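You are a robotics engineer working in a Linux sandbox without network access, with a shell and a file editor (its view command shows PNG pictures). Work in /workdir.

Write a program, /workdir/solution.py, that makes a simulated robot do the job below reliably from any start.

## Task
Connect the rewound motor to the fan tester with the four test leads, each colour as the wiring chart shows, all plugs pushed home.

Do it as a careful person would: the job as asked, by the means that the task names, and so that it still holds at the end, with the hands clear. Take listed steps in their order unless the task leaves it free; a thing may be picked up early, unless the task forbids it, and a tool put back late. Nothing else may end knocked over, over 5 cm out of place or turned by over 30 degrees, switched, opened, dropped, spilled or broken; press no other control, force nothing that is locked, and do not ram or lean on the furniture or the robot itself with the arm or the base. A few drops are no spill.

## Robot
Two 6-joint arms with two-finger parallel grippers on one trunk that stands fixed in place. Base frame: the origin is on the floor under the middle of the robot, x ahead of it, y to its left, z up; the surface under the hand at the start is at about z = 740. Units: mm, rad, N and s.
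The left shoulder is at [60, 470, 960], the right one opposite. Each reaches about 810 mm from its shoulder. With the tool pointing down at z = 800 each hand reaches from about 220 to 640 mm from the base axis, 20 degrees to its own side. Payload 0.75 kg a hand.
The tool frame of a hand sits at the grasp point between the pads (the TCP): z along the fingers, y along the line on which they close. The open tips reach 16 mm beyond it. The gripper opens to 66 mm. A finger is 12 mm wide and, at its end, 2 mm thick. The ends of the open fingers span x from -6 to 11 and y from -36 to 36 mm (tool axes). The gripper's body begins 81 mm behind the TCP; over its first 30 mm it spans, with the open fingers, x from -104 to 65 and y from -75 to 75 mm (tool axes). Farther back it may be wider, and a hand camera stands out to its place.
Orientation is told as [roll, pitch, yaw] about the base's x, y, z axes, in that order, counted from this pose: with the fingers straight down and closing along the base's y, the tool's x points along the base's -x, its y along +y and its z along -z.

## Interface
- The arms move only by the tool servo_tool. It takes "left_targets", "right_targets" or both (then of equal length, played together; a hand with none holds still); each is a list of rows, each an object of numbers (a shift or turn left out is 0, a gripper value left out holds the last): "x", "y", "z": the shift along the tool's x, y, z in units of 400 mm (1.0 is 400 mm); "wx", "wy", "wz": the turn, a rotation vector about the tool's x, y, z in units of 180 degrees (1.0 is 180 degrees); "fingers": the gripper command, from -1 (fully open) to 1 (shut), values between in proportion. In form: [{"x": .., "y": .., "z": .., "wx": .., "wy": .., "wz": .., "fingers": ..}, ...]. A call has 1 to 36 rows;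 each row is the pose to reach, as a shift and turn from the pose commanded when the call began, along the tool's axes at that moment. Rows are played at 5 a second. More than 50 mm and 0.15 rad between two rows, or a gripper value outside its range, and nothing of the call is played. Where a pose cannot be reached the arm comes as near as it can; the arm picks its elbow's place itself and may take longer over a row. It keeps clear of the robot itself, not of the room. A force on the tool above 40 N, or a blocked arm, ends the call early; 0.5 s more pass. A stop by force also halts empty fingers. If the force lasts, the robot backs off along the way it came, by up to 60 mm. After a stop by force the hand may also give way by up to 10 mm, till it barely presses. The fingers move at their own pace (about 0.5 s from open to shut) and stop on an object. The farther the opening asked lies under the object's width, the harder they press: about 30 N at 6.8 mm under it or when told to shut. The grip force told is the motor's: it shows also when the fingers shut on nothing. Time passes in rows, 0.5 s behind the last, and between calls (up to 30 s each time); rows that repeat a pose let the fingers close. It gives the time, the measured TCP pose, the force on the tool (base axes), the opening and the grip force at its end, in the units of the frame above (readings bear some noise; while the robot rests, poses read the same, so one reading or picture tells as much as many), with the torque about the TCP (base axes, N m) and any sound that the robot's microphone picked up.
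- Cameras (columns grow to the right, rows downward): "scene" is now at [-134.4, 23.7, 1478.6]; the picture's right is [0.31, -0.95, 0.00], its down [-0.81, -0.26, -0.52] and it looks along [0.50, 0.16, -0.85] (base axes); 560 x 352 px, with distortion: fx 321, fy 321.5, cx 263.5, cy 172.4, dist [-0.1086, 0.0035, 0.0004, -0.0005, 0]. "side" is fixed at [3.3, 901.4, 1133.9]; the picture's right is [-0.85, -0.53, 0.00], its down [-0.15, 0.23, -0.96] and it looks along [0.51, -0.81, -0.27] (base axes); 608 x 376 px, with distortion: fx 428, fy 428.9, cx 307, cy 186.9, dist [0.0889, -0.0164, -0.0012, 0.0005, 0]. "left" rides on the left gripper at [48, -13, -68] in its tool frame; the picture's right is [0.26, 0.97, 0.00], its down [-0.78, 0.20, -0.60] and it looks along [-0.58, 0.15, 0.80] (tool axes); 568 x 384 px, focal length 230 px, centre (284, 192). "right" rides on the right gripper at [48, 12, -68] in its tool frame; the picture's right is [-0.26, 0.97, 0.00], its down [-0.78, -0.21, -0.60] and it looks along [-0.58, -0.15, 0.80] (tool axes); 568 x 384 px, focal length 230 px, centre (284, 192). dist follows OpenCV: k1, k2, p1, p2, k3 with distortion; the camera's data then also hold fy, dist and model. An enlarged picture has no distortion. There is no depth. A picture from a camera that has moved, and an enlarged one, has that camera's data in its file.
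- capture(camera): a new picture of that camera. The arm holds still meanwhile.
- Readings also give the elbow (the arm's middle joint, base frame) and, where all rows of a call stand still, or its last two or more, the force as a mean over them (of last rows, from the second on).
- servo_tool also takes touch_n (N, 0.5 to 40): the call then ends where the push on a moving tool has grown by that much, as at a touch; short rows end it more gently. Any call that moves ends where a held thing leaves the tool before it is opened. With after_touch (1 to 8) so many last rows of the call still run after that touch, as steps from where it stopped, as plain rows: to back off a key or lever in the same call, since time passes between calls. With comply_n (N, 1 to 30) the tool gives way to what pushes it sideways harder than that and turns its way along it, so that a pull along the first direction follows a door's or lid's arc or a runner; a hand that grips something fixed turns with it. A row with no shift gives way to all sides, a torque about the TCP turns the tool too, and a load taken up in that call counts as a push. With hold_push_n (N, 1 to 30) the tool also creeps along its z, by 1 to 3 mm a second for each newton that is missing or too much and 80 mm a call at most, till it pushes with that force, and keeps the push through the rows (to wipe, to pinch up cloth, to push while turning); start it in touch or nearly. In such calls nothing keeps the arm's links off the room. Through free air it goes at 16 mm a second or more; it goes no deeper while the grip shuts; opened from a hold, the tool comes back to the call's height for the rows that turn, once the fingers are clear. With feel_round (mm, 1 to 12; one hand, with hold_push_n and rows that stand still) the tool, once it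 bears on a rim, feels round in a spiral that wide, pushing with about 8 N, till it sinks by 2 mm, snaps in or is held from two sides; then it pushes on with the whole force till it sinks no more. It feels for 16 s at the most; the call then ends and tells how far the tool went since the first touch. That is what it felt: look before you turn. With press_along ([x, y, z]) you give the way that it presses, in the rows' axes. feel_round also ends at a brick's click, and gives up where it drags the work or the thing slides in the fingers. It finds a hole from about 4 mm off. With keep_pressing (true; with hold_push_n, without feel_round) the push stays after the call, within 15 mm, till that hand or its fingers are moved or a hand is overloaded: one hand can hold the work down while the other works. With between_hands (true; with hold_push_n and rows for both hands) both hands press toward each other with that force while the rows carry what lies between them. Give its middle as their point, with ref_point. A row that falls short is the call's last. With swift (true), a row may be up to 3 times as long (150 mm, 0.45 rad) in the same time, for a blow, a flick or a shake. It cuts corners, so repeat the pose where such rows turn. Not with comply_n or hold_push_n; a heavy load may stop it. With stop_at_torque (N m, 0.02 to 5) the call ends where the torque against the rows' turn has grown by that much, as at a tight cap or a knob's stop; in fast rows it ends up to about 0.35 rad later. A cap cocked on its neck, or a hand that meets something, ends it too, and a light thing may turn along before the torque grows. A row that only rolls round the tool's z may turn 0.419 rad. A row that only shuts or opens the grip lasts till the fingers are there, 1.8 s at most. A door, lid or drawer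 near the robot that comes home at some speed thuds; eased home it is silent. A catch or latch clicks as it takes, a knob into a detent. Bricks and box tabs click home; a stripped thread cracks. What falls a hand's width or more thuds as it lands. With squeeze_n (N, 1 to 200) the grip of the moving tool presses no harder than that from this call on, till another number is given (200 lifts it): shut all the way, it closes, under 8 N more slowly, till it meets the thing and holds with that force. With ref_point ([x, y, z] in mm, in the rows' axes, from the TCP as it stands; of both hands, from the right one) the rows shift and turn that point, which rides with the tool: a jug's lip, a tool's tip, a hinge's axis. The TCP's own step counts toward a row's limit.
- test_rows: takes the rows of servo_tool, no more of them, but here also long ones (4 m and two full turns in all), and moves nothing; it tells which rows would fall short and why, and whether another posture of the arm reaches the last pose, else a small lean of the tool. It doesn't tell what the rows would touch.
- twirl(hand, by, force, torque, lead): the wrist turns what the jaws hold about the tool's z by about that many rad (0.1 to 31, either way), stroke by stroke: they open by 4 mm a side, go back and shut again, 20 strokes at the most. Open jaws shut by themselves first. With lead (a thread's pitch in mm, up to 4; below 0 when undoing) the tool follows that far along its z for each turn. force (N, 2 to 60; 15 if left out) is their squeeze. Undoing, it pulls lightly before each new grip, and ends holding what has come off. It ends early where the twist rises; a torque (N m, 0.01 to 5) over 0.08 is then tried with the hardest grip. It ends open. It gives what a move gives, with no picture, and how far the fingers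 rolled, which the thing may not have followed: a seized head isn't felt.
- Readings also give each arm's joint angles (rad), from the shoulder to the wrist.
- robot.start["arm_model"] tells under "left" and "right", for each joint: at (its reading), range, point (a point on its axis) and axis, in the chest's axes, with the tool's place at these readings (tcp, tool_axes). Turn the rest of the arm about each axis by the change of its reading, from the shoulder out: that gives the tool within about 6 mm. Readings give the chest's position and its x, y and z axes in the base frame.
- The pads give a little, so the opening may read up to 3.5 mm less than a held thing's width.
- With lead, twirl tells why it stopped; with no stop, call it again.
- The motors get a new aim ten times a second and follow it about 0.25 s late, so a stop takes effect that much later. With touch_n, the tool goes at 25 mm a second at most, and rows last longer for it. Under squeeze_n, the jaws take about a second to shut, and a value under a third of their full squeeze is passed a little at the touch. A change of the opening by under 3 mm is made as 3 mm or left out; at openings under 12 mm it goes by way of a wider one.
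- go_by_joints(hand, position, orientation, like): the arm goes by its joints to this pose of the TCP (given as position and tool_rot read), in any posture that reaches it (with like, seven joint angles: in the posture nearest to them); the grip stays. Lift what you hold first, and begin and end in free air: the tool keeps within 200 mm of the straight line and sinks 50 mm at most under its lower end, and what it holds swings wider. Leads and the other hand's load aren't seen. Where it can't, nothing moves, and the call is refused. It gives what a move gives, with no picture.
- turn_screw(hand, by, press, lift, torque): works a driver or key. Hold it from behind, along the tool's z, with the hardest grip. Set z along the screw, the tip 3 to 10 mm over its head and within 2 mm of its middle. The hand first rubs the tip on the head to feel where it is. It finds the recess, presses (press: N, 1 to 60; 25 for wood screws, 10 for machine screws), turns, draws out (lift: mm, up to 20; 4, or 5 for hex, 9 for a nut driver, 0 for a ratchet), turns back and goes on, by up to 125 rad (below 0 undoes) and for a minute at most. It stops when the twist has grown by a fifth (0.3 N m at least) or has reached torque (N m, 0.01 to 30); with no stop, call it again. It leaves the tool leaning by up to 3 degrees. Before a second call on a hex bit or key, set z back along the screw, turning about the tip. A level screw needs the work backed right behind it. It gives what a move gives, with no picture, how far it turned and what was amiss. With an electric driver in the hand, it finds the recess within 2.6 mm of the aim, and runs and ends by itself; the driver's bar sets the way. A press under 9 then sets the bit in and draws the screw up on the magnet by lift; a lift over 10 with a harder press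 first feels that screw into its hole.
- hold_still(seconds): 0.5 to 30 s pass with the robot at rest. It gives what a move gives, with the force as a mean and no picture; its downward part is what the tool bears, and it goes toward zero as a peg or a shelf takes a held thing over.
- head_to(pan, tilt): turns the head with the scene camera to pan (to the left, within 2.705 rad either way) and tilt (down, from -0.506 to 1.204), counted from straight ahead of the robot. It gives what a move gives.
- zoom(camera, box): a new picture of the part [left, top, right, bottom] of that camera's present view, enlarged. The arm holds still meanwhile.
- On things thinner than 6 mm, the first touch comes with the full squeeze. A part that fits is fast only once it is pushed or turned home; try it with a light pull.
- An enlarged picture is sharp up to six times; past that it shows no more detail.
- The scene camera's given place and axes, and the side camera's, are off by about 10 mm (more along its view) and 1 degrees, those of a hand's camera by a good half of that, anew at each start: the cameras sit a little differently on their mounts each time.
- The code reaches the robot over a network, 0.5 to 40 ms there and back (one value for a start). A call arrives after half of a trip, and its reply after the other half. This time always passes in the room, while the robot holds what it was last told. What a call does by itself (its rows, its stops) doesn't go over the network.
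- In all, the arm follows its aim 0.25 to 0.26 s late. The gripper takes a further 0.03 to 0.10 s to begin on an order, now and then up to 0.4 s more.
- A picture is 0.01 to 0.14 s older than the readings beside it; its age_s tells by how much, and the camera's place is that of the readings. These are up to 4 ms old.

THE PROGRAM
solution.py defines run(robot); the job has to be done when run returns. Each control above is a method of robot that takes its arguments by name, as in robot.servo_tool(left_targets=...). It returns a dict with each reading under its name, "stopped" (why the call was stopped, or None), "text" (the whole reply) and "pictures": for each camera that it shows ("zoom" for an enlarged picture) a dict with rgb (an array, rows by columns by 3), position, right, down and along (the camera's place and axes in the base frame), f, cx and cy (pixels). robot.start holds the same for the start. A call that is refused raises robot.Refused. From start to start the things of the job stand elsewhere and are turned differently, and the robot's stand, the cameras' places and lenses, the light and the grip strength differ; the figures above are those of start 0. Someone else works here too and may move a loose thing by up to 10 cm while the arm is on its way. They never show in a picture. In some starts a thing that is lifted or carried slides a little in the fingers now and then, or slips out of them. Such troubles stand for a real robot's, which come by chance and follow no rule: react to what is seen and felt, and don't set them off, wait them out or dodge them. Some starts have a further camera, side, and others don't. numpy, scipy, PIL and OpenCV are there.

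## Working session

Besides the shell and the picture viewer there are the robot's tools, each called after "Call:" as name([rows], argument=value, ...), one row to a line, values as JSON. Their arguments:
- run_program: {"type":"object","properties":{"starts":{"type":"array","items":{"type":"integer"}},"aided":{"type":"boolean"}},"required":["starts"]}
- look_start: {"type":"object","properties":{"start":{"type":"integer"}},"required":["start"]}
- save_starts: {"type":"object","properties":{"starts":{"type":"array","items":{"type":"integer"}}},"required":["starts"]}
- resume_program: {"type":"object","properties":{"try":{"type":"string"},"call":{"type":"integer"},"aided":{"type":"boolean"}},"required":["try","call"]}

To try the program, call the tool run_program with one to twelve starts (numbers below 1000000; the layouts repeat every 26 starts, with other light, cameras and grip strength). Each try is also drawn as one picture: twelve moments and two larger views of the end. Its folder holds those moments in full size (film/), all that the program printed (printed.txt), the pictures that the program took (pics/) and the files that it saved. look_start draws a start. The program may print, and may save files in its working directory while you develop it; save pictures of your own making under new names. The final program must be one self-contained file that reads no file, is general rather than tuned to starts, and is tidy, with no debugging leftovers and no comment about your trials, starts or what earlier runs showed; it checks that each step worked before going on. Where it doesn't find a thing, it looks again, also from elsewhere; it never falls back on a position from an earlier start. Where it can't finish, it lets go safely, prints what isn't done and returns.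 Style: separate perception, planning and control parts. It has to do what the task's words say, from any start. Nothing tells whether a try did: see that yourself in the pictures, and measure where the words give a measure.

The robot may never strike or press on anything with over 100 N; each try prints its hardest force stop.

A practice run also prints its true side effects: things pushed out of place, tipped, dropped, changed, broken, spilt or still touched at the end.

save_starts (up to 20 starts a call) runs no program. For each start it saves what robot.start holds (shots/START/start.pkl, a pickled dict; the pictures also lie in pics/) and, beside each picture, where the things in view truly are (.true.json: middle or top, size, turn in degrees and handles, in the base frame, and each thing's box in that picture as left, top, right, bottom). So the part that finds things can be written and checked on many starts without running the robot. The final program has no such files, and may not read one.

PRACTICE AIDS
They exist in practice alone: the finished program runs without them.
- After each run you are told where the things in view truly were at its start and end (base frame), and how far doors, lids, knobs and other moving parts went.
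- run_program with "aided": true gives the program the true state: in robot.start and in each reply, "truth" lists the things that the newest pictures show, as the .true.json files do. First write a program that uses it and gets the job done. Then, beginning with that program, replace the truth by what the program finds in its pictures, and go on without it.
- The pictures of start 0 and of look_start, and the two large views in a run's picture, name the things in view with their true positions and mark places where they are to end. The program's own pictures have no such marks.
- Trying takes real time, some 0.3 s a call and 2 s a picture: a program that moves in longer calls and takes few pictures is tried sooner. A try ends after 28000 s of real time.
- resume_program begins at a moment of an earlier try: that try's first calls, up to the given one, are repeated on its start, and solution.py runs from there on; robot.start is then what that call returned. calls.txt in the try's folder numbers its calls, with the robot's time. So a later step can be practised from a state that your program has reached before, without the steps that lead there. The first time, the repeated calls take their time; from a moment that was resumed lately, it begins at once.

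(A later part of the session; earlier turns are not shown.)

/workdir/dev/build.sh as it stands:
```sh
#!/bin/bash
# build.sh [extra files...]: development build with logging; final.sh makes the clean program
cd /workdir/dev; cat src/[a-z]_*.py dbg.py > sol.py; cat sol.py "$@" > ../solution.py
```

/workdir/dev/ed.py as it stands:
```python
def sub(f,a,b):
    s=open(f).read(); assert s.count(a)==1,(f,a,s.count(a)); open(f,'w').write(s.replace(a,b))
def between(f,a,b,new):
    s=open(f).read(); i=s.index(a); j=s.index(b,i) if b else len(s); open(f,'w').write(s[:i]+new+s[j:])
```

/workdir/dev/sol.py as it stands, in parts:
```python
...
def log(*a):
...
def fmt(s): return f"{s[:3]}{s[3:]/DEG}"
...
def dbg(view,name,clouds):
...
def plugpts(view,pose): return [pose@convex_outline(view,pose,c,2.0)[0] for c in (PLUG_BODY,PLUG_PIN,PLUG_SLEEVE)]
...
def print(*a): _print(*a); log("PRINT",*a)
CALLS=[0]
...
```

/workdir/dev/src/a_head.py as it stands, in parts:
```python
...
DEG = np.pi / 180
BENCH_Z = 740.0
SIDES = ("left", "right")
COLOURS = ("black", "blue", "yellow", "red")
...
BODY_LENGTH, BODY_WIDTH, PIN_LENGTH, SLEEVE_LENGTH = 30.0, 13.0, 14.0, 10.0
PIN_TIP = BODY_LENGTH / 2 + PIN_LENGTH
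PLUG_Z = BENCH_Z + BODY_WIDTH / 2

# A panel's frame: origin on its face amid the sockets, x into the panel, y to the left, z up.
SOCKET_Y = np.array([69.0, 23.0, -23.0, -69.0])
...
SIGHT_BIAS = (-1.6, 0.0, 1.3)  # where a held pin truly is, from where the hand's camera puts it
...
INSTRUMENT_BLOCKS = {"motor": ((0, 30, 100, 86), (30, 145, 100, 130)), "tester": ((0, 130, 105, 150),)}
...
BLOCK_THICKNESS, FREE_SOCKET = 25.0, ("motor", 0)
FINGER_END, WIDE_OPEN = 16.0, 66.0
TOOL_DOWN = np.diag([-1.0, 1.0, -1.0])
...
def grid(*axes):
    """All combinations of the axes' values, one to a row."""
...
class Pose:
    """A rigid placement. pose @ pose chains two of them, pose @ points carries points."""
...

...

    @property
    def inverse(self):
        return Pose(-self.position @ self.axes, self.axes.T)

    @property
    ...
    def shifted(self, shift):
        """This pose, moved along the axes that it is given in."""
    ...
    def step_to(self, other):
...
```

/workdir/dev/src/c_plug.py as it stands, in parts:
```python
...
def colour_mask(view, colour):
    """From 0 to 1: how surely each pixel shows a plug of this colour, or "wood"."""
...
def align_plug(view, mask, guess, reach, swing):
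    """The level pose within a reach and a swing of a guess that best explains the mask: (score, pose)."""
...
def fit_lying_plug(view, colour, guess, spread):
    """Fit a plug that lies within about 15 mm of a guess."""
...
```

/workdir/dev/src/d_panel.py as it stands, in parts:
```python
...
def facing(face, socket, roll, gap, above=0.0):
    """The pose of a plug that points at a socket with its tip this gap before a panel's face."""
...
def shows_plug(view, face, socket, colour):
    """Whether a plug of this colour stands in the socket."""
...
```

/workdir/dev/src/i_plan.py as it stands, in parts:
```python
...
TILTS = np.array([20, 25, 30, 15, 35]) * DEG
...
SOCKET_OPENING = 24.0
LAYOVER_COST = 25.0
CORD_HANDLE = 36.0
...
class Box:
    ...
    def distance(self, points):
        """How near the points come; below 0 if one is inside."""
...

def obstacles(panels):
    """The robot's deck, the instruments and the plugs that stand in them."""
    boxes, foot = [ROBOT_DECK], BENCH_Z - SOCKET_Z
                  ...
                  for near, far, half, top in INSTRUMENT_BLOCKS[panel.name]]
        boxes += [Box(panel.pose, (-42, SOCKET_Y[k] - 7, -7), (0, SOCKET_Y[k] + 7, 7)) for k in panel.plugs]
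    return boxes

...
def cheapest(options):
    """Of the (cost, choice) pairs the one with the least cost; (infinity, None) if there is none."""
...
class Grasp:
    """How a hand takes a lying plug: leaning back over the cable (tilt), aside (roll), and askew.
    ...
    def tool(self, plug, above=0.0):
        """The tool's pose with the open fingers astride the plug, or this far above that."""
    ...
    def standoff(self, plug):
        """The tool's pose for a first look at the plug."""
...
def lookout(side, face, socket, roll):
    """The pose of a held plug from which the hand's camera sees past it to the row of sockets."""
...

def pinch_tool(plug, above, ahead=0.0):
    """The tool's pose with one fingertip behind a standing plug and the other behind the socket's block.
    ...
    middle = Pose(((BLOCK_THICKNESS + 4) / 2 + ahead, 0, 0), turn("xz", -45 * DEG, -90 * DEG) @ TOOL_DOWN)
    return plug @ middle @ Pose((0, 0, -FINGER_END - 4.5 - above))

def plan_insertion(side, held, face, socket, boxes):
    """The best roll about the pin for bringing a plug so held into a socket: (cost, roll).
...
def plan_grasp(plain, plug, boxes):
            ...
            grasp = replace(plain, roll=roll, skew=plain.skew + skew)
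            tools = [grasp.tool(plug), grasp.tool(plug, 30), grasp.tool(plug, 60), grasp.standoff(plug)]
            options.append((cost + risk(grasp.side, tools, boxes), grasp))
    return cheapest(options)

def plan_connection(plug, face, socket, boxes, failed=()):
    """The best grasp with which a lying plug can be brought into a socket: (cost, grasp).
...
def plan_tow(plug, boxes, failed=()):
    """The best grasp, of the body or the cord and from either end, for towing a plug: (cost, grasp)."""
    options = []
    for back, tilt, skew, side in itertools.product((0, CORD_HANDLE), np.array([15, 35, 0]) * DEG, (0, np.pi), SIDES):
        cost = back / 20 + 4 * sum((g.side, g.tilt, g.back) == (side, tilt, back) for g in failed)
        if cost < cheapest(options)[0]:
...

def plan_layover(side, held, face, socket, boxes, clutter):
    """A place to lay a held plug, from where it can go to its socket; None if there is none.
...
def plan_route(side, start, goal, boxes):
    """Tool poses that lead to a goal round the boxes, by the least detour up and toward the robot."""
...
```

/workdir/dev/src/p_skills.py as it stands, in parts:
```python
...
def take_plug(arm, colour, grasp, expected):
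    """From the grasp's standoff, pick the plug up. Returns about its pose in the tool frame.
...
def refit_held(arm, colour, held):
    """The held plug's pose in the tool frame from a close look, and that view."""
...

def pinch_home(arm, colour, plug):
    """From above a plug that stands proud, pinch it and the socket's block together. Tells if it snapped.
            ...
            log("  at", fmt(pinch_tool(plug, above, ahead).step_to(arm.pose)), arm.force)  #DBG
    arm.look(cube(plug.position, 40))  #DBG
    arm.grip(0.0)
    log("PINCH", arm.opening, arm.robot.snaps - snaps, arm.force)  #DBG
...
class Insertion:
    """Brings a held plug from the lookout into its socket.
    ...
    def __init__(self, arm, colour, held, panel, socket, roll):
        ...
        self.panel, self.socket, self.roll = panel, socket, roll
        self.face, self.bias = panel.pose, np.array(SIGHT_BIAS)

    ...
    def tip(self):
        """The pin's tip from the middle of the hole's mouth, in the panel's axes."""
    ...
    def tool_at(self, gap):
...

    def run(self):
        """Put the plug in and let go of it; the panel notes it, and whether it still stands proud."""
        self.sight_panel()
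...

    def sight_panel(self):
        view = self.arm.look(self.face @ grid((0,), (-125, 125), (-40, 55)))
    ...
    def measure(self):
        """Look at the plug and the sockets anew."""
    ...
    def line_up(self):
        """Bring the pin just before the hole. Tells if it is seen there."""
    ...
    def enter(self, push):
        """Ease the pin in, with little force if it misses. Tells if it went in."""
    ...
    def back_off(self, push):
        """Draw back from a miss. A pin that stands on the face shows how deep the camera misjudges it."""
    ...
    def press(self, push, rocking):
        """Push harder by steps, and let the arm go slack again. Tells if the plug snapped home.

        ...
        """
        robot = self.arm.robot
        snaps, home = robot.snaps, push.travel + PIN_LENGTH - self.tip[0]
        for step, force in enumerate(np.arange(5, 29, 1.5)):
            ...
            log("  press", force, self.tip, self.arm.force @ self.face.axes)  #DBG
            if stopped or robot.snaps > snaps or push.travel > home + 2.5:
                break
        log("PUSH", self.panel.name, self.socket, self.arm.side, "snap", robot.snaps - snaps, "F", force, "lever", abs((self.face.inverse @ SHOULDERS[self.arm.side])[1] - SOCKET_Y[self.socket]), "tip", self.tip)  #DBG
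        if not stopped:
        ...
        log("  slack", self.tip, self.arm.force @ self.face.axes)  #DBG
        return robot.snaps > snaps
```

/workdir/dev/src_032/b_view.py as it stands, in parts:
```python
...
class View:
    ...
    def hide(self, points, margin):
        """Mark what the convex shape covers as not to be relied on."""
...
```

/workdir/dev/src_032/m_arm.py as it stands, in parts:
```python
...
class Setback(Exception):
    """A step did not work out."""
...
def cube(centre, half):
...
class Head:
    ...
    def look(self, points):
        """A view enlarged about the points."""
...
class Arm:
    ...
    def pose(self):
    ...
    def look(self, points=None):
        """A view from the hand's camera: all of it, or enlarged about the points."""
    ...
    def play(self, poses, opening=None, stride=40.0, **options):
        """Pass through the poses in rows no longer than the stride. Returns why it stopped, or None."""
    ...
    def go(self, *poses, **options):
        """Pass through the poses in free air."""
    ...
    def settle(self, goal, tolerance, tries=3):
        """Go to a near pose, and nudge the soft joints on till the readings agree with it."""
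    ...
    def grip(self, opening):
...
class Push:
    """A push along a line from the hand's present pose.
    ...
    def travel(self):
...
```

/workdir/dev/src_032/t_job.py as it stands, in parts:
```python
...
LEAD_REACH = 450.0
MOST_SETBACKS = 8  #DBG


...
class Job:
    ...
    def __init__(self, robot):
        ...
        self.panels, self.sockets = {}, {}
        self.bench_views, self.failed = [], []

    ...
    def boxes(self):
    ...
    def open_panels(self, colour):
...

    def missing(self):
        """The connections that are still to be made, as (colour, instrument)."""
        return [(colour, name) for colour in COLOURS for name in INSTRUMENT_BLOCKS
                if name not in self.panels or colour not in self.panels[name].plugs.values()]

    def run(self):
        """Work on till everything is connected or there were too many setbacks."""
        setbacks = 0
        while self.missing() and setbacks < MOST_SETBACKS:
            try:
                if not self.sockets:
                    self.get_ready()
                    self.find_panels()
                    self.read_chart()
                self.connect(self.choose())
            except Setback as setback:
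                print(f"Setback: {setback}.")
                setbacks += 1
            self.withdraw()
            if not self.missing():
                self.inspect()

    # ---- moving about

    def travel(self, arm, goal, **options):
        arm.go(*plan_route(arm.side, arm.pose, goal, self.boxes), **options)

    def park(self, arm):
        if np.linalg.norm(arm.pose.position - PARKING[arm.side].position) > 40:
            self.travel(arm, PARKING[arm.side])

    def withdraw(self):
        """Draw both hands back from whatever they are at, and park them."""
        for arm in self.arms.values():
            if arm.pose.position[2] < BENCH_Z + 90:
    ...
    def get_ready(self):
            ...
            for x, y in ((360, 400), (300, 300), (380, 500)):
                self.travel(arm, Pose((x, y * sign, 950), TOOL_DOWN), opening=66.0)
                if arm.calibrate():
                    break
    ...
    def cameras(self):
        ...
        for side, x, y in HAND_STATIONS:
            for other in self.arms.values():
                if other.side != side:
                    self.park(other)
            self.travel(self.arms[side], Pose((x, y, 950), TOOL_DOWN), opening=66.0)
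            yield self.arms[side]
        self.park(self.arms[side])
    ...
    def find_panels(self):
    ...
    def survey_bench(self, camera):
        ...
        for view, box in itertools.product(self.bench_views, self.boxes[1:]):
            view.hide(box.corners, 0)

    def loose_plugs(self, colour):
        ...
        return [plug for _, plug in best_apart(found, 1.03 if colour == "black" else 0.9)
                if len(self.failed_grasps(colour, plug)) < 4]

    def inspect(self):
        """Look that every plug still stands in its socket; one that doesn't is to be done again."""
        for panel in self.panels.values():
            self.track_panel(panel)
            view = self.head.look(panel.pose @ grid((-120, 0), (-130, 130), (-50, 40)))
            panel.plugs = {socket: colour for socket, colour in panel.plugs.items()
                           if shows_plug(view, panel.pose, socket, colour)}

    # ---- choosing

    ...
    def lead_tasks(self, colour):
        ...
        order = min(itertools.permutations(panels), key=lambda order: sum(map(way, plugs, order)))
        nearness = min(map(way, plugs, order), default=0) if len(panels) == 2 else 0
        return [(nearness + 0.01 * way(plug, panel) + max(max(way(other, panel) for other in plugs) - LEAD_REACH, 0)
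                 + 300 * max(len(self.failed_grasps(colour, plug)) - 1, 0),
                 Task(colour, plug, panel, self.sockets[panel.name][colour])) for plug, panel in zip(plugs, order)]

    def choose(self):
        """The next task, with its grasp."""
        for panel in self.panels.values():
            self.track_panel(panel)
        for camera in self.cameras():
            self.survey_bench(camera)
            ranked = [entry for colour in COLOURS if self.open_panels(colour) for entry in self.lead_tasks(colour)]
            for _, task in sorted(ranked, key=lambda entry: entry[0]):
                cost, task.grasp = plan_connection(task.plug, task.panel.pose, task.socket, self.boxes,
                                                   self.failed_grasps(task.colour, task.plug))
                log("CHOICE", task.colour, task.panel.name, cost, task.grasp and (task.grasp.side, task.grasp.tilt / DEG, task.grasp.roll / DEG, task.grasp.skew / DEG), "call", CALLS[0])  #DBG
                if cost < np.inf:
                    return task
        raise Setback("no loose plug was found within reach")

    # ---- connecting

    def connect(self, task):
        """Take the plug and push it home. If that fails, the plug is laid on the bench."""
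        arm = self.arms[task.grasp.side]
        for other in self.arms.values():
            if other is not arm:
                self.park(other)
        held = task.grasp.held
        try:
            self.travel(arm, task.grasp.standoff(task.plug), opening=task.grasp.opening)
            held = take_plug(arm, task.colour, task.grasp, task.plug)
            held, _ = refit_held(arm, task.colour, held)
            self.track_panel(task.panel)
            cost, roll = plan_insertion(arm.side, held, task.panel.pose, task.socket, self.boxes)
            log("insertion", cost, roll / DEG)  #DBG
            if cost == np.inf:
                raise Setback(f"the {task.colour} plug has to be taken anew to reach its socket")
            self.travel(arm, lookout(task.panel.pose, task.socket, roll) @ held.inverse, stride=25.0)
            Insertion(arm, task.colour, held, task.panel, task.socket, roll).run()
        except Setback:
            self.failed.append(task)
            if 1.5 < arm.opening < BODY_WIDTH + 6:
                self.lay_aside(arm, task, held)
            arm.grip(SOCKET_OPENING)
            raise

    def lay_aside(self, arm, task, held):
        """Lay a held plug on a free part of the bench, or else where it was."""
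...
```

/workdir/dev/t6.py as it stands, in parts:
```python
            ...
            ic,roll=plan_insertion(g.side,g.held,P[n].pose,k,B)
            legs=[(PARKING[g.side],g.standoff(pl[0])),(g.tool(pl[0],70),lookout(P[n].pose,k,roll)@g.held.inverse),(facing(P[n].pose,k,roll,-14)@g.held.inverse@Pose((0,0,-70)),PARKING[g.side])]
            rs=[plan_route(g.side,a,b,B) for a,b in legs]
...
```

```bash
cd /workdir/dev; python3 - <<'EOF'
from ed import *
H='src/a_head.py'; C='src/c_plug.py'; D='src/d_panel.py'; I='src/i_plan.py'; M='src/m_arm.py'; P='src/p_skills.py'; T='src/t_job.py'
sub(I,"-FINGER_END - 4.5 - above","-FINGER_END - 3.5 - above")
sub(I,'''def obstacles(panels):
    """The robot's deck, the instruments and the plugs that stand in them."""''','''def obstacles(panels, but=None):
    """The robot's deck, the instruments and the plugs in them, but for one given as (instrument, socket)."""''')
sub(I,'''(0, SOCKET_Y[k] + 7, 7)) for k in panel.plugs]''','''(0, SOCKET_Y[k] + 7, 7))
                  for k in panel.plugs if (panel.name, k) != but]''')
sub(I,'''def pinch_tool(''','''def towed(plug):
    """Where a plug is towed to: back along its cord, and toward the robot."""
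    place = plug @ Pose((-30, 0, 0))
    return place.shifted((-min(100, place.position[0] - 290), 0, 0))


def pinch_tool(''')
sub(I,'''grasp.standoff(plug)]
            options''','''grasp.standoff(plug)]
            tools += [grasp.tool(towed(plug))] * grasp.towing
            options''')
sub(I,'''product((0, CORD_HANDLE), np''','''product((CORD_HANDLE, 0), np''')
sub(I,"cost = back / 20 + 4 *","cost = (back == 0) + 4 *")
sub(I,'''def plan_layover(''','''def plan_regrasp(face, socket, boxes, failed=()):
    """The best grasp of a plug that stands in a socket, with the hand's roll about it: (cost, grasp)."""
    options = []
    for tilt, side in itertools.product(TILTS, SIDES):
        cost, roll = plan_insertion(side, Grasp(side, tilt).held, face, socket, boxes)
        cost += ((tilt - TILTS[0]) / (8 * DEG)) ** 2 + 3 * sum(g.side == side for g in failed)
        options.append((cost, Grasp(side, tilt, roll)))
    return cheapest(options)


def plan_layover(''')
between(P,'def pinch_home','    arm.look(cube(plug.position, 40))  #DBG\n    arm.grip(0.0)','''def refit_standing(arm, colour, plug):
    """The pose of a plug in its socket from a close look. It keeps the axes given."""
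    view = arm.look(cube(plug.position, 26))
    fit = fit_lying_plug(view, colour, plug, (10, 10, 10, 0.4, 0.05, 0.05))
    log("standing fit", fit.pose.position, Rotation.from_matrix(fit.pose.axes).as_euler("ZYX") / DEG, fit.share, fit.count)  #DBG
    dbg(view, "plug", plugpts(view, fit.pose))  #DBG
    if fit.share < 0.45:
        raise Setback(f"the {colour} plug is not seen in its socket")
    return Pose(fit.pose.position, plug.axes)


def pinch_home(arm, colour, plug):
    """From above a plug that stands proud, pinch it and the socket's block together. Tells if it snapped.

    One finger goes down well behind the block, and then the other close behind the plug.
    """
    snaps = arm.robot.snaps
    view = arm.look(cube(plug.position, 55))
    _, plug = align_plug(view, colour_mask(view, colour), plug, 45, 0)
    for stations in (((70, 9),), ((45, 9), (19, 9)), ((19, -1),), ((0, -1),)):
        plug = refit_standing(arm, colour, plug)
        for above, ahead in stations:
            arm.settle(pinch_tool(plug, above, ahead), 1.5, 2)
            log("  at", fmt(pinch_tool(plug, above, ahead).step_to(arm.pose)), arm.force)  #DBG
''')
between(P,'        self.face, self.bias = panel.pose','    @property\n    def inward','''        self.face, self.bias, self.snaps = panel.pose, np.array(SIGHT_BIAS), arm.robot.snaps

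    @property
    def snapped(self):
        return self.arm.robot.snaps > self.snaps

''')
between(P,'    def run(self):\n        """Put the plug','    def sight_panel','''    def start_push(self):
        """A push into the panel at the pin's tip or, once that is inside, at the hole's mouth."""
        return Push(self.arm, self.inward, self.arm.pose @ self.held @ (PIN_TIP - max(self.tip[0], 0), 0, 0))

    def insert(self):
        """Put the held plug into the socket, push it home and let go."""
        self.sight_panel()
        self.arm.settle(self.tool_at(15), 4.0, 2)
        self.measure()
        for _ in range(8):
            if self.line_up():
                push = self.start_push()
                if self.enter(push):
                    self.panel.plugs[self.socket] = self.colour
                    self.panel.proud.add(self.socket)
                    return self.seat(push)
                self.back_off(push)
        raise Setback(f"the {self.colour} plug's pin did not find its hole")

    def reseat(self):
        """With open fingers, take hold of the plug that stands proud in the socket, push it home and let go."""
        self.sight_panel()
        plug = facing(self.face, self.socket, self.roll, -PROUD_DEPTH)
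        for above in (45, 18):
            self.arm.settle(plug.shifted((0, 0, above)) @ self.held.inverse, 2.0)
            plug = refit_standing(self.arm, self.colour, plug)
        self.arm.settle(plug @ self.held.inverse, 1.0, 2)
        self.arm.grip(0.0)
        self.measure()
        self.seat(self.start_push())

    def seat(self, push):
        """Press till the plug snaps home or that seems of no use, and let go."""
        self.press(push, rocking=False)
        for _ in range(0 if (self.panel.name, self.socket) == FREE_SOCKET else 2):
            if not self.snapped:
                self.measure()
                self.press(self.start_push(), rocking=True)
        self.arm.grip(SOCKET_OPENING)
        if self.snapped:
            self.panel.proud.discard(self.socket)

''')
sub(P,'''and let the arm go slack again. Tells if the plug snapped home.''','''and let the arm go slack again.''')
sub(P,'''        robot = self.arm.robot
        snaps, home = robot.snaps, push.travel''','''        home = push.travel''')
sub(P,"if stopped or robot.snaps > snaps or","if stopped or self.snapped or")
sub(P,'"snap", robot.snaps - snaps,','"snap", int(self.snapped),')
sub(P,'''  #DBG
        return robot.snaps > snaps
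''','''  #DBG
''')
sub(H,"PLUG_Z = BENCH_Z + BODY_WIDTH / 2\n","PLUG_Z = BENCH_Z + BODY_WIDTH / 2\nPROUD_DEPTH = 10.0  # about so far the pin is in when a plug has not snapped home\n")
# job
sub(T,"MOST_SETBACKS = 8  #DBG\n","MOST_SETBACKS = 16\nMOST_SETBACKS = 9  #DBG\n")
between(T,'    def missing(self)','    # ---- moving about','''    def missing(self):
        """The connections that are still to be made, as (colour, instrument)."""
        made = [(colour, panel.name) for panel in self.panels.values()
                for socket, colour in panel.plugs.items() if socket not in panel.proud]
        return [pair for pair in itertools.product(COLOURS, INSTRUMENT_BLOCKS) if pair not in made]

    def run(self):
        """Work on till everything is connected or there were too many setbacks."""
        setbacks = 0
        while self.missing() and setbacks < MOST_SETBACKS:
            for step in (self.work, self.withdraw, self.inspect):
                try:
                    step()
                except Setback as setback:
                    print(f"Setback: {setback}.")
                    setbacks += 1

    def work(self):
        """Do the next thing. A plug that stands proud goes first, unless it has withstood three tries."""
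        if not self.sockets:
            self.get_ready()
            self.find_panels()
            self.read_chart()
        for panel in self.panels.values():
            self.track_panel(panel)
        loose = any(self.open_panels(colour) for colour in COLOURS)
        for panel in self.panels.values():
            for socket in panel.proud:
                if len(self.reseats.setdefault((panel.name, socket), [])) < 3 or not loose:
                    return self.reseat(panel, socket)
        task = self.choose()
        return self.tow(task) if task.grasp.towing else self.connect(task)

''')
sub(T,"self.bench_views, self.failed = [], []","self.bench_views, self.failed, self.reseats = [], [], {}")
sub(T,'''    def withdraw(self):''','''    def take_turn(self, side):
        """The arm on this side, with the other one parked."""
        for other in self.arms.values():
            if other.side != side:
                self.park(other)
        return self.arms[side]

    def withdraw(self):''')
sub(T,'''            for other in self.arms.values():
                if other.side != side:
                    self.park(other)
            self.travel(self.arms[side], Pose((x, y, 950), TOOL_DOWN), opening=66.0)
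''','''            self.travel(self.take_turn(side), Pose((x, y, 950), TOOL_DOWN), opening=WIDE_OPEN)
''')
sub(T,"TOOL_DOWN), opening=66.0)\n                if arm.cal","TOOL_DOWN), opening=WIDE_OPEN)\n                if arm.cal")
sub(T,"view.hide(box.corners, 0)","view.hide(np.maximum(box.corners, (-np.inf, -np.inf, BENCH_Z + 22)), 0)")
between(T,'    def inspect(self)','    # ---- choosing','''    def inspect(self):
        """Once all is done, look that every plug still stands in its socket; one that doesn't is done again."""
        for panel in [] if self.missing() else self.panels.values():
            self.track_panel(panel)
            view = self.head.look(panel.pose @ grid((-120, 0), (-130, 130), (-50, 40)))
            panel.plugs = {socket: colour for socket, colour in panel.plugs.items()
                           if shows_plug(view, panel.pose, socket, colour)}

''')
sub(T,"        nearness = min(map(way, plugs, order), default=0) if len(panels) == 2 else 0\n",
"""        gaps = [box.distance(plug.position) for plug in plugs for box in self.boxes[1:]]
        nearness = 50 + min(gaps, default=0) if len(panels) == 2 else 0
""")
sub(T,"+ 300 * max(len(self.failed_grasps(colour, plug)) - 1, 0),","+ 300 * max(len(self.failed_grasps(colour, plug)) - 2, 0),")
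sub(T,"if len(self.failed_grasps(colour, plug)) < 4]","if len(self.failed_grasps(colour, plug)) < 5]")
between(T,'    def choose(self)','    def lay_aside','''    def choose(self):
        """The next task, with its grasp. A plug that can't be taken where it lies is to be towed."""
        for camera in self.cameras():
            self.survey_bench(camera)
            ranked = [entry for colour in COLOURS if self.open_panels(colour) for entry in self.lead_tasks(colour)]
            for _, task in sorted(ranked, key=lambda entry: entry[0]):
                failed = self.failed_grasps(task.colour, task.plug)
                plans = [plan_connection(task.plug, task.panel.pose, task.socket, self.boxes, failed)]
                if plans[0][0] == np.inf or len(failed) in (2, 4):
                    plans.insert(0, plan_tow(task.plug, self.boxes, failed))
                for cost, task.grasp in plans:
                    log("CHOICE", task.colour, task.panel.name, cost, task.grasp and (task.grasp.side, task.grasp.tilt / DEG, task.grasp.roll / DEG, task.grasp.skew / DEG, task.grasp.back, task.grasp.towing), "call", CALLS[0])  #DBG
                    if cost < np.inf:
                        return task
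        raise Setback("no loose plug was found within reach")

    # ---- connecting

    def connect(self, task):
        """Take the plug and push it home. If it doesn't get into its socket, it is laid on the bench."""
        arm, held = self.take_turn(task.grasp.side), task.grasp.held
        try:
            self.travel(arm, task.grasp.standoff(task.plug), opening=task.grasp.opening)
            held = take_plug(arm, task.colour, task.grasp, task.plug)
            held, _ = refit_held(arm, task.colour, held)
            if (held.inverse @ (0, 0, FINGER_END))[2] > BODY_WIDTH / 2 - 3.5:
                raise Setback(f"the {task.colour} plug is held by too little of it")
            self.track_panel(task.panel)
            cost, roll = plan_insertion(arm.side, held, task.panel.pose, task.socket, self.boxes)
            log("insertion", cost, roll / DEG)  #DBG
            if cost >= LAYOVER_COST:
                raise Setback(f"the {task.colour} plug has to be taken anew to reach its socket")
            self.travel(arm, lookout(arm.side, task.panel.pose, task.socket, roll) @ held.inverse, stride=25.0)
            Insertion(arm, task.colour, held, task.panel, task.socket, roll).insert()
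        except Setback as setback:
            log("TROUBLE", setback, "call", CALLS[0])  #DBG
            self.failed.append(task)
            if task.socket not in task.panel.plugs and 1.5 < arm.opening < BODY_WIDTH + 6:
                self.lay_aside(arm, task, held)
            raise
        finally:
            if arm.opening < SOCKET_OPENING - 3:
                arm.grip(SOCKET_OPENING)

    def reseat(self, panel, socket):
        """Push home a plug that stands proud: by a pinch where there is room, else by taking it anew."""
        colour, tried = panel.plugs[socket], self.reseats[panel.name, socket]
        log("RESEAT", colour, panel.name, "call", CALLS[0])  #DBG
        cost, grasp = plan_regrasp(panel.pose, socket, obstacles(self.panels.values(), (panel.name, socket)), tried)
        tried.append(grasp)
        if (panel.name, socket) == FREE_SOCKET:
            arm, plug = self.take_turn("left"), facing(panel.pose, socket, 0.0, -PROUD_DEPTH)
            self.travel(arm, pinch_tool(plug, 95), opening=WIDE_OPEN)
            if pinch_home(arm, colour, plug):
                panel.proud.discard(socket)
        elif cost < np.inf:
            arm = self.take_turn(grasp.side)
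            self.travel(arm, lookout(arm.side, panel.pose, socket, grasp.roll) @ grasp.held.inverse, opening=SOCKET_OPENING)
            try:
                Insertion(arm, colour, grasp.held, panel, socket, grasp.roll).reseat()
            finally:
                arm.grip(SOCKET_OPENING)
        if socket in panel.proud:
            raise Setback(f"the {colour} plug still stands proud of the {panel.name}")

    def tow(self, task):
        """Draw a plug out to where it can be taken."""
        arm = self.take_turn(task.grasp.side)
        self.failed.append(task)
        self.travel(arm, task.grasp.standoff(task.plug), opening=task.grasp.opening)
        try:
            take_plug(arm, task.colour, task.grasp, task.plug)
            arm.play(plan_route(arm.side, arm.pose, task.grasp.tool(towed(task.plug), 40), self.boxes), touch_n=15)
            arm.play([arm.pose.shifted((0, 0, BENCH_Z - arm.pose.position[2]))], stride=4.0, touch_n=4)
        finally:
            arm.grip(SOCKET_OPENING)

''')
EOF
./build.sh; python3 -c "import sol"; sed -i 's/lookout(P\[n\].pose,k,roll)/lookout(g.side,P[n].pose,k,roll)/' t6.py; time python3 t6.py
```

```text
0 l2.1/149,91,50 l2.6/110,68,46 l6.0[t15 r-20 s-15 i0]/88,42,47 l9.6[t25 r30 s0 i0]/60,50,46 l2.1/82,49,50 l6.1[t25 r25 s0 i-10]/70,32,46 l2.1/104,78,50 l6.8[t25 r20 s0 i-10]/92,71,46 9s
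1 l2.1/121,77,58 l4.2[t25 r10 s0 i0]/75,71,45 l3.1/41,38,60 r3.8/29,41,40 l5.7[t20 r0 s0 i-20]/91,59,52 r2.7/58,67,45 l2.2/94,70,49 r2.4/42,45,46 8s
2 l2.1/112,80,50 l3.1/88,71,46 l7.0[t20 r-10 s-30 i0]/96,54,50 r6.5[t25 r25 s15 i10]/82,38,45 l2.7/102,64,50 r2.4/105,67,46 l2.1/129,90,50 r2.4/81,71,46 8s
3 l2.1/76,58,50 l15.6[t30 r30 s0 i-5]/75,33,52 l5.6[t20 r-25 s-15 i0]/92,47,47 r6.2[t25 r10 s0 i10]/61,32,45 l2.4/115,60,60 r3.2/106,71,45 l2.1/132,92,50 r2.4/82,60,46 7s
4 ? l9.6[t25 r30 s-15 i0]/76,63,46 ? r28.2[t15 r25 s15 i0]/74,22,32 ? l2.8/121,71,46 ? r7.3[t25 r15 s0 i15]/85,67,46 3s
5 l2.3/122,92,50 r3.0/103,71,46 l2.1/87,67,50 r3.7/60,34,46 l2.1/133,76,49 r2.9/80,71,46 l2.1/94,68,50 r2.4/58,43,46 6s
6 ? l7.4[t25 r25 s15 i-10]/69,38,46 ? r13.5[t20 r30 s30 i5]/91,38,40 ? r2.9/80,71,46 ? r3.8/70,33,40 3s
7 l3.5/91,46,58 r5.9[t25 r0 s0 i0]/67,54,46 l2.8/91,57,60 r4.1[t25 r5 s0 i0]/55,31,46 l2.2/107,69,60 r4.6[t20 r-25 s0 i0]/46,30,40 l2.1/64,51,49 r2.4/63,42,45 10s
8 l2.1/125,89,48 l12.4[t35 r10 s0 i0]/64,40,55 l3.5/82,22,60 r11.0[t25 r0 s0 i10]/48,35,46 l3.0/104,68,56 r7.5[t25 r-20 s0 i0]/68,61,45 l2.1/77,50,50 r6.0[t25 r15 s15 i0]/51,45,46 10s
9 l2.2/104,90,46 r3.0/78,60,46 l3.4/80,44,60 r6.4[t20 r20 s15 i0]/57,18,40 l4.1[t20 r25 s0 i0]/84,33,60 r4.2[t25 r-15 s-15 i0]/72,52,46 l2.1/117,86,50 r2.5/85,68,46 8s
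10 l2.1/127,89,50 r7.6[t30 r0 s0 i15]/108,72,49 l5.1[t20 r-15 s-15 i0]/86,50,47 r10.4[t25 r30 s30 i10]/99,42,46 l2.4/115,70,56 r3.0/98,65,46 l2.4/105,63,50 r2.5/65,57,46 7s
11 l2.1/127,91,50 l8.1[t25 r25 s-15 i-5]/72,65,46 l6.1[t15 r-20 s-15 i0]/97,47,47 r5.2[t25 r5 s0 i10]/60,31,46 l2.1/100,66,50 r3.1/96,65,46 l2.1/95,71,50 r2.4/88,71,46 7s
12 l2.1/104,77,60 r3.0/59,44,46 l5.8[t20 r-20 s-15 i0]/78,38,60 r14.7[t20 r40 s30 i0]/89,42,40 l7.3[t20 r0 s0 i-25]/105,62,50 r2.4/89,71,46 l2.1/80,60,58 r4.0/53,38,46 9s
13 l2.1/118,91,50 r7.8[t25 r5 s0 i10]/49,21,45 l4.6[t20 r-20 s-15 i0]/82,55,50 r8.0[t25 r25 s15 i5]/61,36,46 l2.1/143,83,50 r2.5/89,71,46 l2.1/95,70,50 r2.5/66,47,46 7s
14 l2.1/120,91,50 r4.3[t25 r-5 s0 i10]/53,54,46 l2.5/91,50,50 r2.6/87,71,46 l2.1/102,67,50 r2.7/99,71,46 l2.1/112,88,50 r2.5/69,46,46 6s
15 l2.2/105,70,50 r8.4[t25 r0 s0 i10]/82,65,46 l2.3/106,67,50 r10.2[t25 r25 s15 i0]/59,30,46 l2.1/144,72,50 r3.5/70,71,46 l2.1/112,82,50 r2.5/62,27,46 8s
16 l2.1/118,92,50 r15.2[t30 r20 s15 i20]/97,45,49 l2.3/94,57,50 r6.6[t25 r0 s0 i10]/100,71,46 l2.7/104,68,50 r4.8[t25 r-20 s0 i5]/103,63,46 l9.0[t15 r-40 s0 i0]/98,44,47 r2.6/24,28,46 10s
17 ? l3.2/103,71,46 ? r10.6[t30 r30 s15 i15]/65,32,46 ? r3.0/123,71,46 ? r2.5/73,63,46 2s
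18 l2.1/106,78,50 r3.1/100,71,46 l7.5[t15 r-25 s-15 i0]/83,20,46 r6.4[t25 r25 s15 i0]/88,37,46 l2.8/105,54,58 r2.5/101,71,46 l2.7/102,62,50 r2.4/69,63,46 8s
19 l2.1/132,88,50 l6.2[t25 r20 s0 i0]/75,71,46 l3.5/86,48,50 r8.3[t30 r15 s0 i20]/76,51,47 l3.2/127,59,45 r7.9[t25 r20 s15 i10]/67,50,46 l2.1/87,63,50 r4.8[t25 r15 s15 i10]/121,71,46 7s
real	2m24.618s
user	2m23.706s
sys	0m0.059s
```

```bash
cd /workdir/dev; python3 - <<'EOF'
from ed import *
T='src/t_job.py'
between(T,'    def inspect(self)','    # ---- choosing','''    def check_plugs(self, panel, sockets):
        """Forget those of the sockets' plugs that are not seen standing there, so that they are done again."""
        view = self.head.look(panel.pose @ grid((-120, 0), (-130, 130), (-50, 40)))
        for socket in list(sockets):
            if not shows_plug(view, panel.pose, socket, panel.plugs[socket]):
                del panel.plugs[socket]
                panel.proud.discard(socket)

    def inspect(self):
        """Look at the plugs that stand proud, or at all of them once all seems done."""
        done = not self.missing()
        for panel in self.panels.values():
            if done or panel.proud:
                self.track_panel(panel)
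                self.check_plugs(panel, panel.plugs if done else panel.proud)

''')
EOF
./build.sh; python3 -c "import sol"; cat > summ.py <<'EOF'
import sys,re,glob
for d in sorted(sum((glob.glob(f'/workdir/runs/{a}*') for a in sys.argv[1:]),[]),key=lambda d:(d.split('_start')[0],int(d.split('start')[-1]))):
    print('==',d.split('/')[-1]); row=[]; ent=[]
    for l in open(d+'/log.txt'):
        n=[float(x) for x in re.findall(r'-?\d+\.?\d*',l)]
        if l.startswith('CHOICE'):
            if row: print(' ',*row)
            w=l.split(); row=[w[1][:3]+'/'+w[2][0], (w[4][1]+' t%.0f r%.0f s%.0f'%tuple(n[1:4])+(' TOW' if 'True' in l else '') if 'inf' not in l else 'inf'),'@'+w[-1]]
        if l.startswith('RESEAT'): print(' ',*row); row=[l.strip()]
        if l.startswith('astride'): row.append('a%.0f'%n[2])
        if l.startswith('insertion'): row.append('i%.0f'%n[-1] if n else 'iNone')
        if l.startswith('held'): held='z%.0f p%.0f'%(n[8],n[10])
        if l.startswith('lookout'): row.append(held)
        if l.startswith('  tip'): last=n
        if l.startswith('  edge'): ent.append(1)
        if l.startswith('entered'): row.append('e%d(%.1f %.1f)>(%.1f %.1f %.1f)'%(len(ent),last[1],last[2],*n[:3])); ent=[]
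        if l.startswith('PUSH'): row.append(('SNAP' if n[1] else 'NO')+' F%.0f L%.0f d%.0f'%tuple(n[2:5]))
        if l.startswith('PINCH'): row.append(l.strip())
        if l.startswith('   stopped'): row.append('[STOP '+l.split(':')[2][1:34]+' '+l.split()[-1]+']')
        if l.startswith('   heard') and 'snap' not in l: row.append('['+l.strip()+']')
        if l.startswith('PRINT'): row.append('<<'+l[6:90].strip()+'>>')
    print(' ',*row)
EOF
```

```text
(no output)
```

Call:
run_program(starts=[0,1,2,3,4,5])

```text
start 0: the program ran to its end; ended at 677 s after 474 calls; force stops 1, the hardest at 40 N; side effects: none; picture: runs/033_start0/film.png
truly, at the start (base frame, mm): yellow test lead middle [472.0, 235.0, 743.0]; yellow test plug middle [443.0, 498.0, 746.0], turned -48.0 degrees; yellow test plug middle [505.0, -28.0, 746.0], turned -42.0 degrees; black test lead middle [337.0, 149.0, 743.0]; black test plug middle [362.0, 409.0, 746.0], turned -102.0 degrees; black test plug middle [313.0, -109.0, 746.0], turned -33.0 degrees; red test lead middle [381.0, 112.0, 743.0]; red test plug middle [415.0, 383.0, 746.0], turned -129.0 degrees; red test plug middle [351.0, -158.0, 746.0], turned -26.0 degrees; blue test lead middle [478.0, 146.0, 743.0]; blue test plug middle [476.0, 406.0, 746.0], turned 172.0 degrees; blue test plug middle [471.0, -114.0, 746.0], turned 7.0 degrees; rewound motor middle [608.0, 296.0, 805.0], turned -82.0 degrees; cabin fan rotor middle [387.0, -324.0, 754.0], turned -50.0 degrees; fan tester middle [626.0, 34.0, 815.0], turned -104.0 degrees
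truly, at the end (base frame, mm): yellow test lead middle [440.0, 183.0, 756.0]; yellow test plug middle [537.0, 216.0, 788.0], turned 104.0 degrees; yellow test plug middle [447.0, 1.0, 749.0], turned 50.0 degrees; black test lead middle [336.0, 149.0, 743.0]; black test plug middle [362.0, 409.0, 746.0], turned -104.0 degrees; black test plug middle [313.0, -109.0, 746.0], turned -31.0 degrees; red test lead middle [402.0, 159.0, 758.0]; red test plug middle [487.0, 344.0, 787.0], turned 38.0 degrees; red test plug middle [533.0, -14.0, 788.0], turned 77.0 degrees; blue test lead middle [453.0, 135.0, 762.0]; blue test plug middle [522.0, 260.0, 788.0], turned -62.0 degrees; blue test plug middle [555.0, 75.0, 788.0], turned 78.0 degrees; knurled thumb screw middle [342.0, -472.0, 757.0], turned -90.0 degrees; knurled thumb screw middle [388.0, -472.0, 757.0], turned -90.0 degrees; cabin fan rotor middle [387.0, -324.0, 754.0], turned -50.0 degrees; cabin fan rear guard middle [570.0, -410.0, 762.0], turned -78.0 degrees
Setback: the yellow plug is held by too little of it.
Setback: the fingers did not close on the yellow plug alone.
Setback: the yellow plug is not where it was seen.
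Setback: the yellow plug is not where it was seen.
Setback: the fingers did not close on the blue plug alone.
Setback: the fingers did not close on the blue plug alone.
Setback: the blue plug does not sit well in the fingers.
Setback: the red plug still stands proud of the motor.
Setback: the red plug still stands proud of the motor.
Not done: the black lead is not plugged into the motor.
Not done: the black lead is not plugged into the tester.
Not done: the yellow lead is not plugged into the tester.
Not done: the red lead is not plugged into the motor.

start 1: the program ran to its end; ended at 581 s after 447 calls; force stops 0; side effects: none; picture: runs/033_start1/film.png
truly, at the start (base frame, mm): yellow test lead middle [335.0, 129.0, 743.0]; yellow test plug middle [382.0, 397.0, 746.0], turned 25.0 degrees; yellow test plug middle [280.0, -137.0, 746.0], turned 39.0 degrees; black test lead middle [325.0, 114.0, 745.0]; black test plug middle [323.0, 373.0, 746.0], turned -144.0 degrees; black test plug middle [320.0, -143.0, 746.0], turned -46.0 degrees; red test lead middle [371.0, 0.0, 743.0]; red test plug middle [379.0, 272.0, 746.0], turned -163.0 degrees; red test plug middle [379.0, -270.0, 746.0], turned -1.0 degrees; blue test lead middle [433.0, -51.0, 743.0]; blue test plug middle [399.0, 207.0, 746.0], turned -144.0 degrees; blue test plug middle [469.0, -308.0, 746.0], turned -10.0 degrees; fan tester middle [533.0, -48.0, 815.0], turned -91.0 degrees; rewound motor middle [558.0, 204.0, 805.0], turned -75.0 degrees; cabin fan rotor middle [337.0, -424.0, 754.0], turned -50.0 degrees
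truly, at the end (base frame, mm): yellow test lead middle [343.0, 54.0, 760.0]; yellow test plug middle [492.0, 117.0, 788.0], turned -75.0 degrees; yellow test plug middle [458.0, -62.0, 788.0], turned -101.0 degrees; black test lead middle [348.0, 90.0, 761.0]; black test plug middle [470.0, 207.0, 788.0], turned 61.0 degrees; black test plug middle [464.0, 30.0, 788.0], turned -108.0 degrees; red test lead middle [349.0, 64.0, 757.0]; red test plug middle [459.0, 251.0, 788.0], turned -53.0 degrees; red test plug middle [454.0, -108.0, 788.0], turned 131.0 degrees; blue test lead middle [341.0, 75.0, 762.0]; blue test plug middle [481.0, 162.0, 788.0], turned -73.0 degrees; blue test plug middle [462.0, -16.0, 788.0], turned -128.0 degrees; knurled thumb screw middle [338.0, -572.0, 757.0], turned -90.0 degrees; knurled thumb screw middle [292.0, -572.0, 757.0], turned -90.0 degrees; cabin fan rotor middle [337.0, -424.0, 754.0], turned -50.0 degrees; cabin fan rear guard middle [520.0, -510.0, 762.0], turned -78.0 degrees
All eight plugs are home, as the wiring chart shows.

start 2: the program ran to its end; ended at 557 s after 441 calls; force stops 0; side effects: none; picture: runs/033_start2/film.png
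truly, at the start (base frame, mm): yellow test lead middle [271.0, 111.0, 743.0]; yellow test plug middle [246.0, 382.0, 746.0], turned -20.0 degrees; yellow test plug middle [295.0, -159.0, 746.0], turned -27.0 degrees; black test lead middle [347.0, 186.0, 743.0]; black test plug middle [364.0, 446.0, 746.0], turned 34.0 degrees; black test plug middle [320.0, -71.0, 746.0], turned 18.0 degrees; red test lead middle [344.0, 94.0, 743.0]; red test plug middle [310.0, 361.0, 746.0], turned -29.0 degrees; red test plug middle [356.0, -173.0, 746.0], turned -23.0 degrees; blue test lead middle [450.0, 85.0, 743.0]; blue test plug middle [424.0, 344.0, 746.0], turned -145.0 degrees; blue test plug middle [478.0, -173.0, 746.0], turned -12.0 degrees; fan tester middle [577.0, -27.0, 815.0], turned -88.0 degrees; cabin fan rotor middle [337.0, -374.0, 754.0], turned -50.0 degrees; rewound motor middle [558.0, 225.0, 805.0], turned -91.0 degrees
truly, at the end (base frame, mm): yellow test lead middle [351.0, 52.0, 761.0]; yellow test plug middle [471.0, 157.0, 788.0], turned 75.0 degrees; yellow test plug middle [500.0, -53.0, 788.0], turned -56.0 degrees; black test lead middle [361.0, 144.0, 757.0]; black test plug middle [473.0, 249.0, 788.0], turned 32.0 degrees; black test plug middle [496.0, 39.0, 788.0], turned -100.0 degrees; red test lead middle [394.0, 96.0, 758.0]; red test plug middle [473.0, 295.0, 788.0], turned 87.0 degrees; red test plug middle [502.0, -99.0, 788.0], turned 168.0 degrees; blue test lead middle [360.0, 94.0, 759.0]; blue test plug middle [472.0, 203.0, 788.0], turned 70.0 degrees; blue test plug middle [498.0, -7.0, 788.0], turned -91.0 degrees; knurled thumb screw middle [338.0, -522.0, 757.0], turned -90.0 degrees; knurled thumb screw middle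 [292.0, -522.0, 757.0], turned -90.0 degrees; cabin fan rotor middle [337.0, -374.0, 754.0], turned -50.0 degrees; cabin fan rear guard middle [520.0, -460.0, 762.0], turned -78.0 degrees
All eight plugs are home, as the wiring chart shows.

start 3: the program ran to its end; ended at 934 s after 590 calls; force stops 2, the hardest at 40 N; side effects: none; picture: runs/033_start3/film.png
truly, at the start (base frame, mm): yellow test lead middle [371.0, 111.0, 743.0]; yellow test plug middle [388.0, 383.0, 746.0], turned -9.0 degrees; yellow test plug middle [345.0, -158.0, 746.0], turned -178.0 degrees; black test lead middle [468.0, 157.0, 743.0]; black test plug middle [428.0, 415.0, 746.0], turned 126.0 degrees; black test plug middle [509.0, -99.0, 746.0], turned -35.0 degrees; red test lead middle [382.0, 8.0, 743.0]; red test plug middle [356.0, 277.0, 746.0], turned -100.0 degrees; red test plug middle [415.0, -260.0, 746.0], turned -32.0 degrees; blue test lead middle [476.0, 91.0, 743.0]; blue test plug middle [503.0, 350.0, 746.0], turned -77.0 degrees; blue test plug middle [456.0, -167.0, 746.0], turned -121.0 degrees; rewound motor middle [596.0, 171.0, 805.0], turned -83.0 degrees; fan tester middle [624.0, -74.0, 815.0], turned -98.0 degrees
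truly, at the end (base frame, mm): yellow test lead middle [404.0, 39.0, 759.0]; yellow test plug middle [520.0, 96.0, 788.0], turned 61.0 degrees; yellow test plug middle [544.0, -87.0, 788.0], turned -81.0 degrees; black test lead middle [431.0, 79.0, 751.0]; black test plug middle [511.0, 187.0, 788.0], turned 64.0 degrees; black test plug middle [537.0, -121.0, 746.0], turned -103.0 degrees; red test lead middle [413.0, 45.0, 762.0]; red test plug middle [508.0, 233.0, 788.0], turned 88.0 degrees; red test plug middle [537.0, -132.0, 788.0], turned -118.0 degrees; blue test lead middle [419.0, 69.0, 760.0]; blue test plug middle [515.0, 142.0, 788.0], turned -69.0 degrees; blue test plug middle [550.0, -41.0, 788.0], turned -100.0 degrees; knurled thumb screw middle [342.0, -572.0, 757.0], turned -90.0 degrees; knurled thumb screw middle [388.0, -572.0, 757.0], turned -90.0 degrees; cabin fan rotor middle [387.0, -424.0, 754.0], turned -50.0 degrees; cabin fan rear guard middle [570.0, -510.0, 762.0], turned -78.0 degrees
Setback: the left arm was stopped: stopped in row 7 (left hand): the force on the tool passed its limit at 40 N (the readings are from after the stop); the commanded pose is now the measured one.
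Setback: the left arm was stopped: stopped in row 2 (left hand): the force on the tool passed its limit at 40 N (the readings are from after the stop); the commanded pose is now the measured one.
Setback: the fingers did not close on the black plug alone.
Setback: the blue plug is held by too little of it.
Setback: no loose plug was found within reach.
Setback: no loose plug was found within reach.
Setback: no loose plug was found within reach.
Setback: no loose plug was found within reach.
Setback: no loose plug was found within reach.
Not done: the black lead is not plugged into the tester.

start 4: the program ran to its end; ended at 952 s after 703 calls; force stops 0; side effects: none; picture: runs/033_start4/film.png
truly, at the start (base frame, mm): yellow test lead middle [338.0, 212.0, 743.0]; yellow test plug middle [373.0, 481.0, 746.0], turned -33.0 degrees; yellow test plug middle [304.0, -58.0, 746.0], turned -40.0 degrees; black test lead middle [390.0, 100.0, 743.0]; black test plug middle [389.0, 360.0, 746.0], turned -96.0 degrees; black test plug middle [393.0, -160.0, 746.0], turned -27.0 degrees; red test lead middle [416.0, 162.0, 743.0]; red test plug middle [408.0, 435.0, 746.0], turned -119.0 degrees; red test plug middle [426.0, -109.0, 746.0], turned -22.0 degrees; blue test lead middle [504.0, 85.0, 743.0]; blue test plug middle [455.0, 341.0, 746.0], turned -140.0 degrees; blue test plug middle [555.0, -169.0, 746.0], turned -7.0 degrees; cabin fan rotor middle [387.0, -324.0, 754.0], turned -50.0 degrees; fan tester middle [621.0, 28.0, 815.0], turned -98.0 degrees
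truly, at the end (base frame, mm): yellow test lead middle [364.0, 152.0, 754.0]; yellow test plug middle [527.0, 185.0, 787.0], turned 90.0 degrees; yellow test plug middle [304.0, -59.0, 746.0], turned -99.0 degrees; black test lead middle [393.0, 174.0, 761.0]; black test plug middle [494.0, 271.0, 788.0], turned 81.0 degrees; black test plug middle [553.0, 107.0, 788.0], turned -111.0 degrees; red test lead middle [391.0, 129.0, 757.0]; red test plug middle [474.0, 312.0, 788.0], turned 109.0 degrees; red test plug middle [534.0, -30.0, 788.0], turned 83.0 degrees; blue test lead middle [419.0, 111.0, 761.0]; blue test plug middle [510.0, 228.0, 788.0], turned 76.0 degrees; blue test plug middle [547.0, 61.0, 788.0], turned -156.0 degrees; knurled thumb screw middle [342.0, -472.0, 757.0], turned -90.0 degrees; knurled thumb screw middle [388.0, -472.0, 757.0], turned -90.0 degrees; cabin fan rotor middle [387.0, -324.0, 754.0], turned -50.0 degrees; cabin fan rear guard middle [570.0, -410.0, 762.0], turned -78.0 degrees
Setback: the fingers did not close on the blue plug alone.
Setback: the blue plug does not sit well in the fingers.
Setback: the red plug still stands proud of the motor.
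Setback: the red plug still stands proud of the motor.
Setback: the red plug still stands proud of the motor.
Setback: the motor's sockets are out of sight.
Setback: the fingers did not get astride the black plug.
Setback: the motor's sockets are out of sight.
Setback: no loose plug was found within reach.
Not done: the yellow lead is not plugged into the tester.
Not done: the red lead is not plugged into the motor.

start 5: the program ran to its end; ended at 1090 s after 847 calls; force stops 1, the hardest at 40 N; side effects: none; picture: runs/033_start5/film.png
truly, at the start (base frame, mm): yellow test lead middle [334.0, 120.0, 743.0]; yellow test plug middle [334.0, 391.0, 746.0], turned -25.0 degrees; yellow test plug middle [298.0, -145.0, 746.0], turned 152.0 degrees; black test lead middle [347.0, 3.0, 744.0]; black test plug middle [316.0, 257.0, 748.0], turned -8.0 degrees; black test plug middle [349.0, -253.0, 746.0], turned -91.0 degrees; red test lead middle [400.0, -53.0, 743.0]; red test plug middle [403.0, 220.0, 746.0], turned -121.0 degrees; red test plug middle [399.0, -324.0, 746.0], turned -24.0 degrees; blue test lead middle [437.0, 64.0, 743.0]; blue test plug middle [413.0, 324.0, 746.0], turned -146.0 degrees; blue test plug middle [464.0, -194.0, 746.0], turned -12.0 degrees; rewound motor middle [584.0, 110.0, 805.0], turned -95.0 degrees; fan tester middle [591.0, -136.0, 815.0], turned -94.0 degrees
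truly, at the end (base frame, mm): yellow test lead middle [406.0, -47.0, 758.0]; yellow test plug middle [538.0, 64.0, 788.0], turned 112.0 degrees; yellow test plug middle [525.0, -174.0, 788.0], turned -68.0 degrees; black test lead middle [386.0, 26.0, 761.0]; black test plug middle [499.0, 148.0, 788.0], turned 111.0 degrees; black test plug middle [517.0, -82.0, 788.0], turned 171.0 degrees; red test lead middle [426.0, -32.0, 754.0]; red test plug middle [475.0, 187.0, 788.0], turned 114.0 degrees; red test plug middle [529.0, -220.0, 788.0], turned 111.0 degrees; blue test lead middle [401.0, -13.0, 759.0]; blue test plug middle [519.0, 106.0, 788.0], turned 1.0 degrees; blue test plug middle [522.0, -128.0, 788.0], turned -97.0 degrees; knurled thumb screw middle [338.0, -622.0, 757.0], turned -90.0 degrees; knurled thumb screw middle [292.0, -622.0, 757.0], turned -90.0 degrees; cabin fan rotor middle [337.0, -474.0, 754.0], turned -50.0 degrees; cabin fan rear guard middle [520.0, -560.0, 762.0], turned -78.0 degrees
Setback: the red plug does not sit well in the fingers.
Setback: the red plug still stands proud of the motor.
Setback: the red plug still stands proud of the motor.
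Setback: the red plug still stands proud of the motor.
Setback: the yellow plug does not sit well in the fingers.
Setback: the yellow plug still stands proud of the motor.
Setback: the motor's sockets are out of sight.
Setback: the red plug still stands proud of the motor.
Setback: the red plug still stands proud of the motor.
Not done: the red lead is not plugged into the motor.
```

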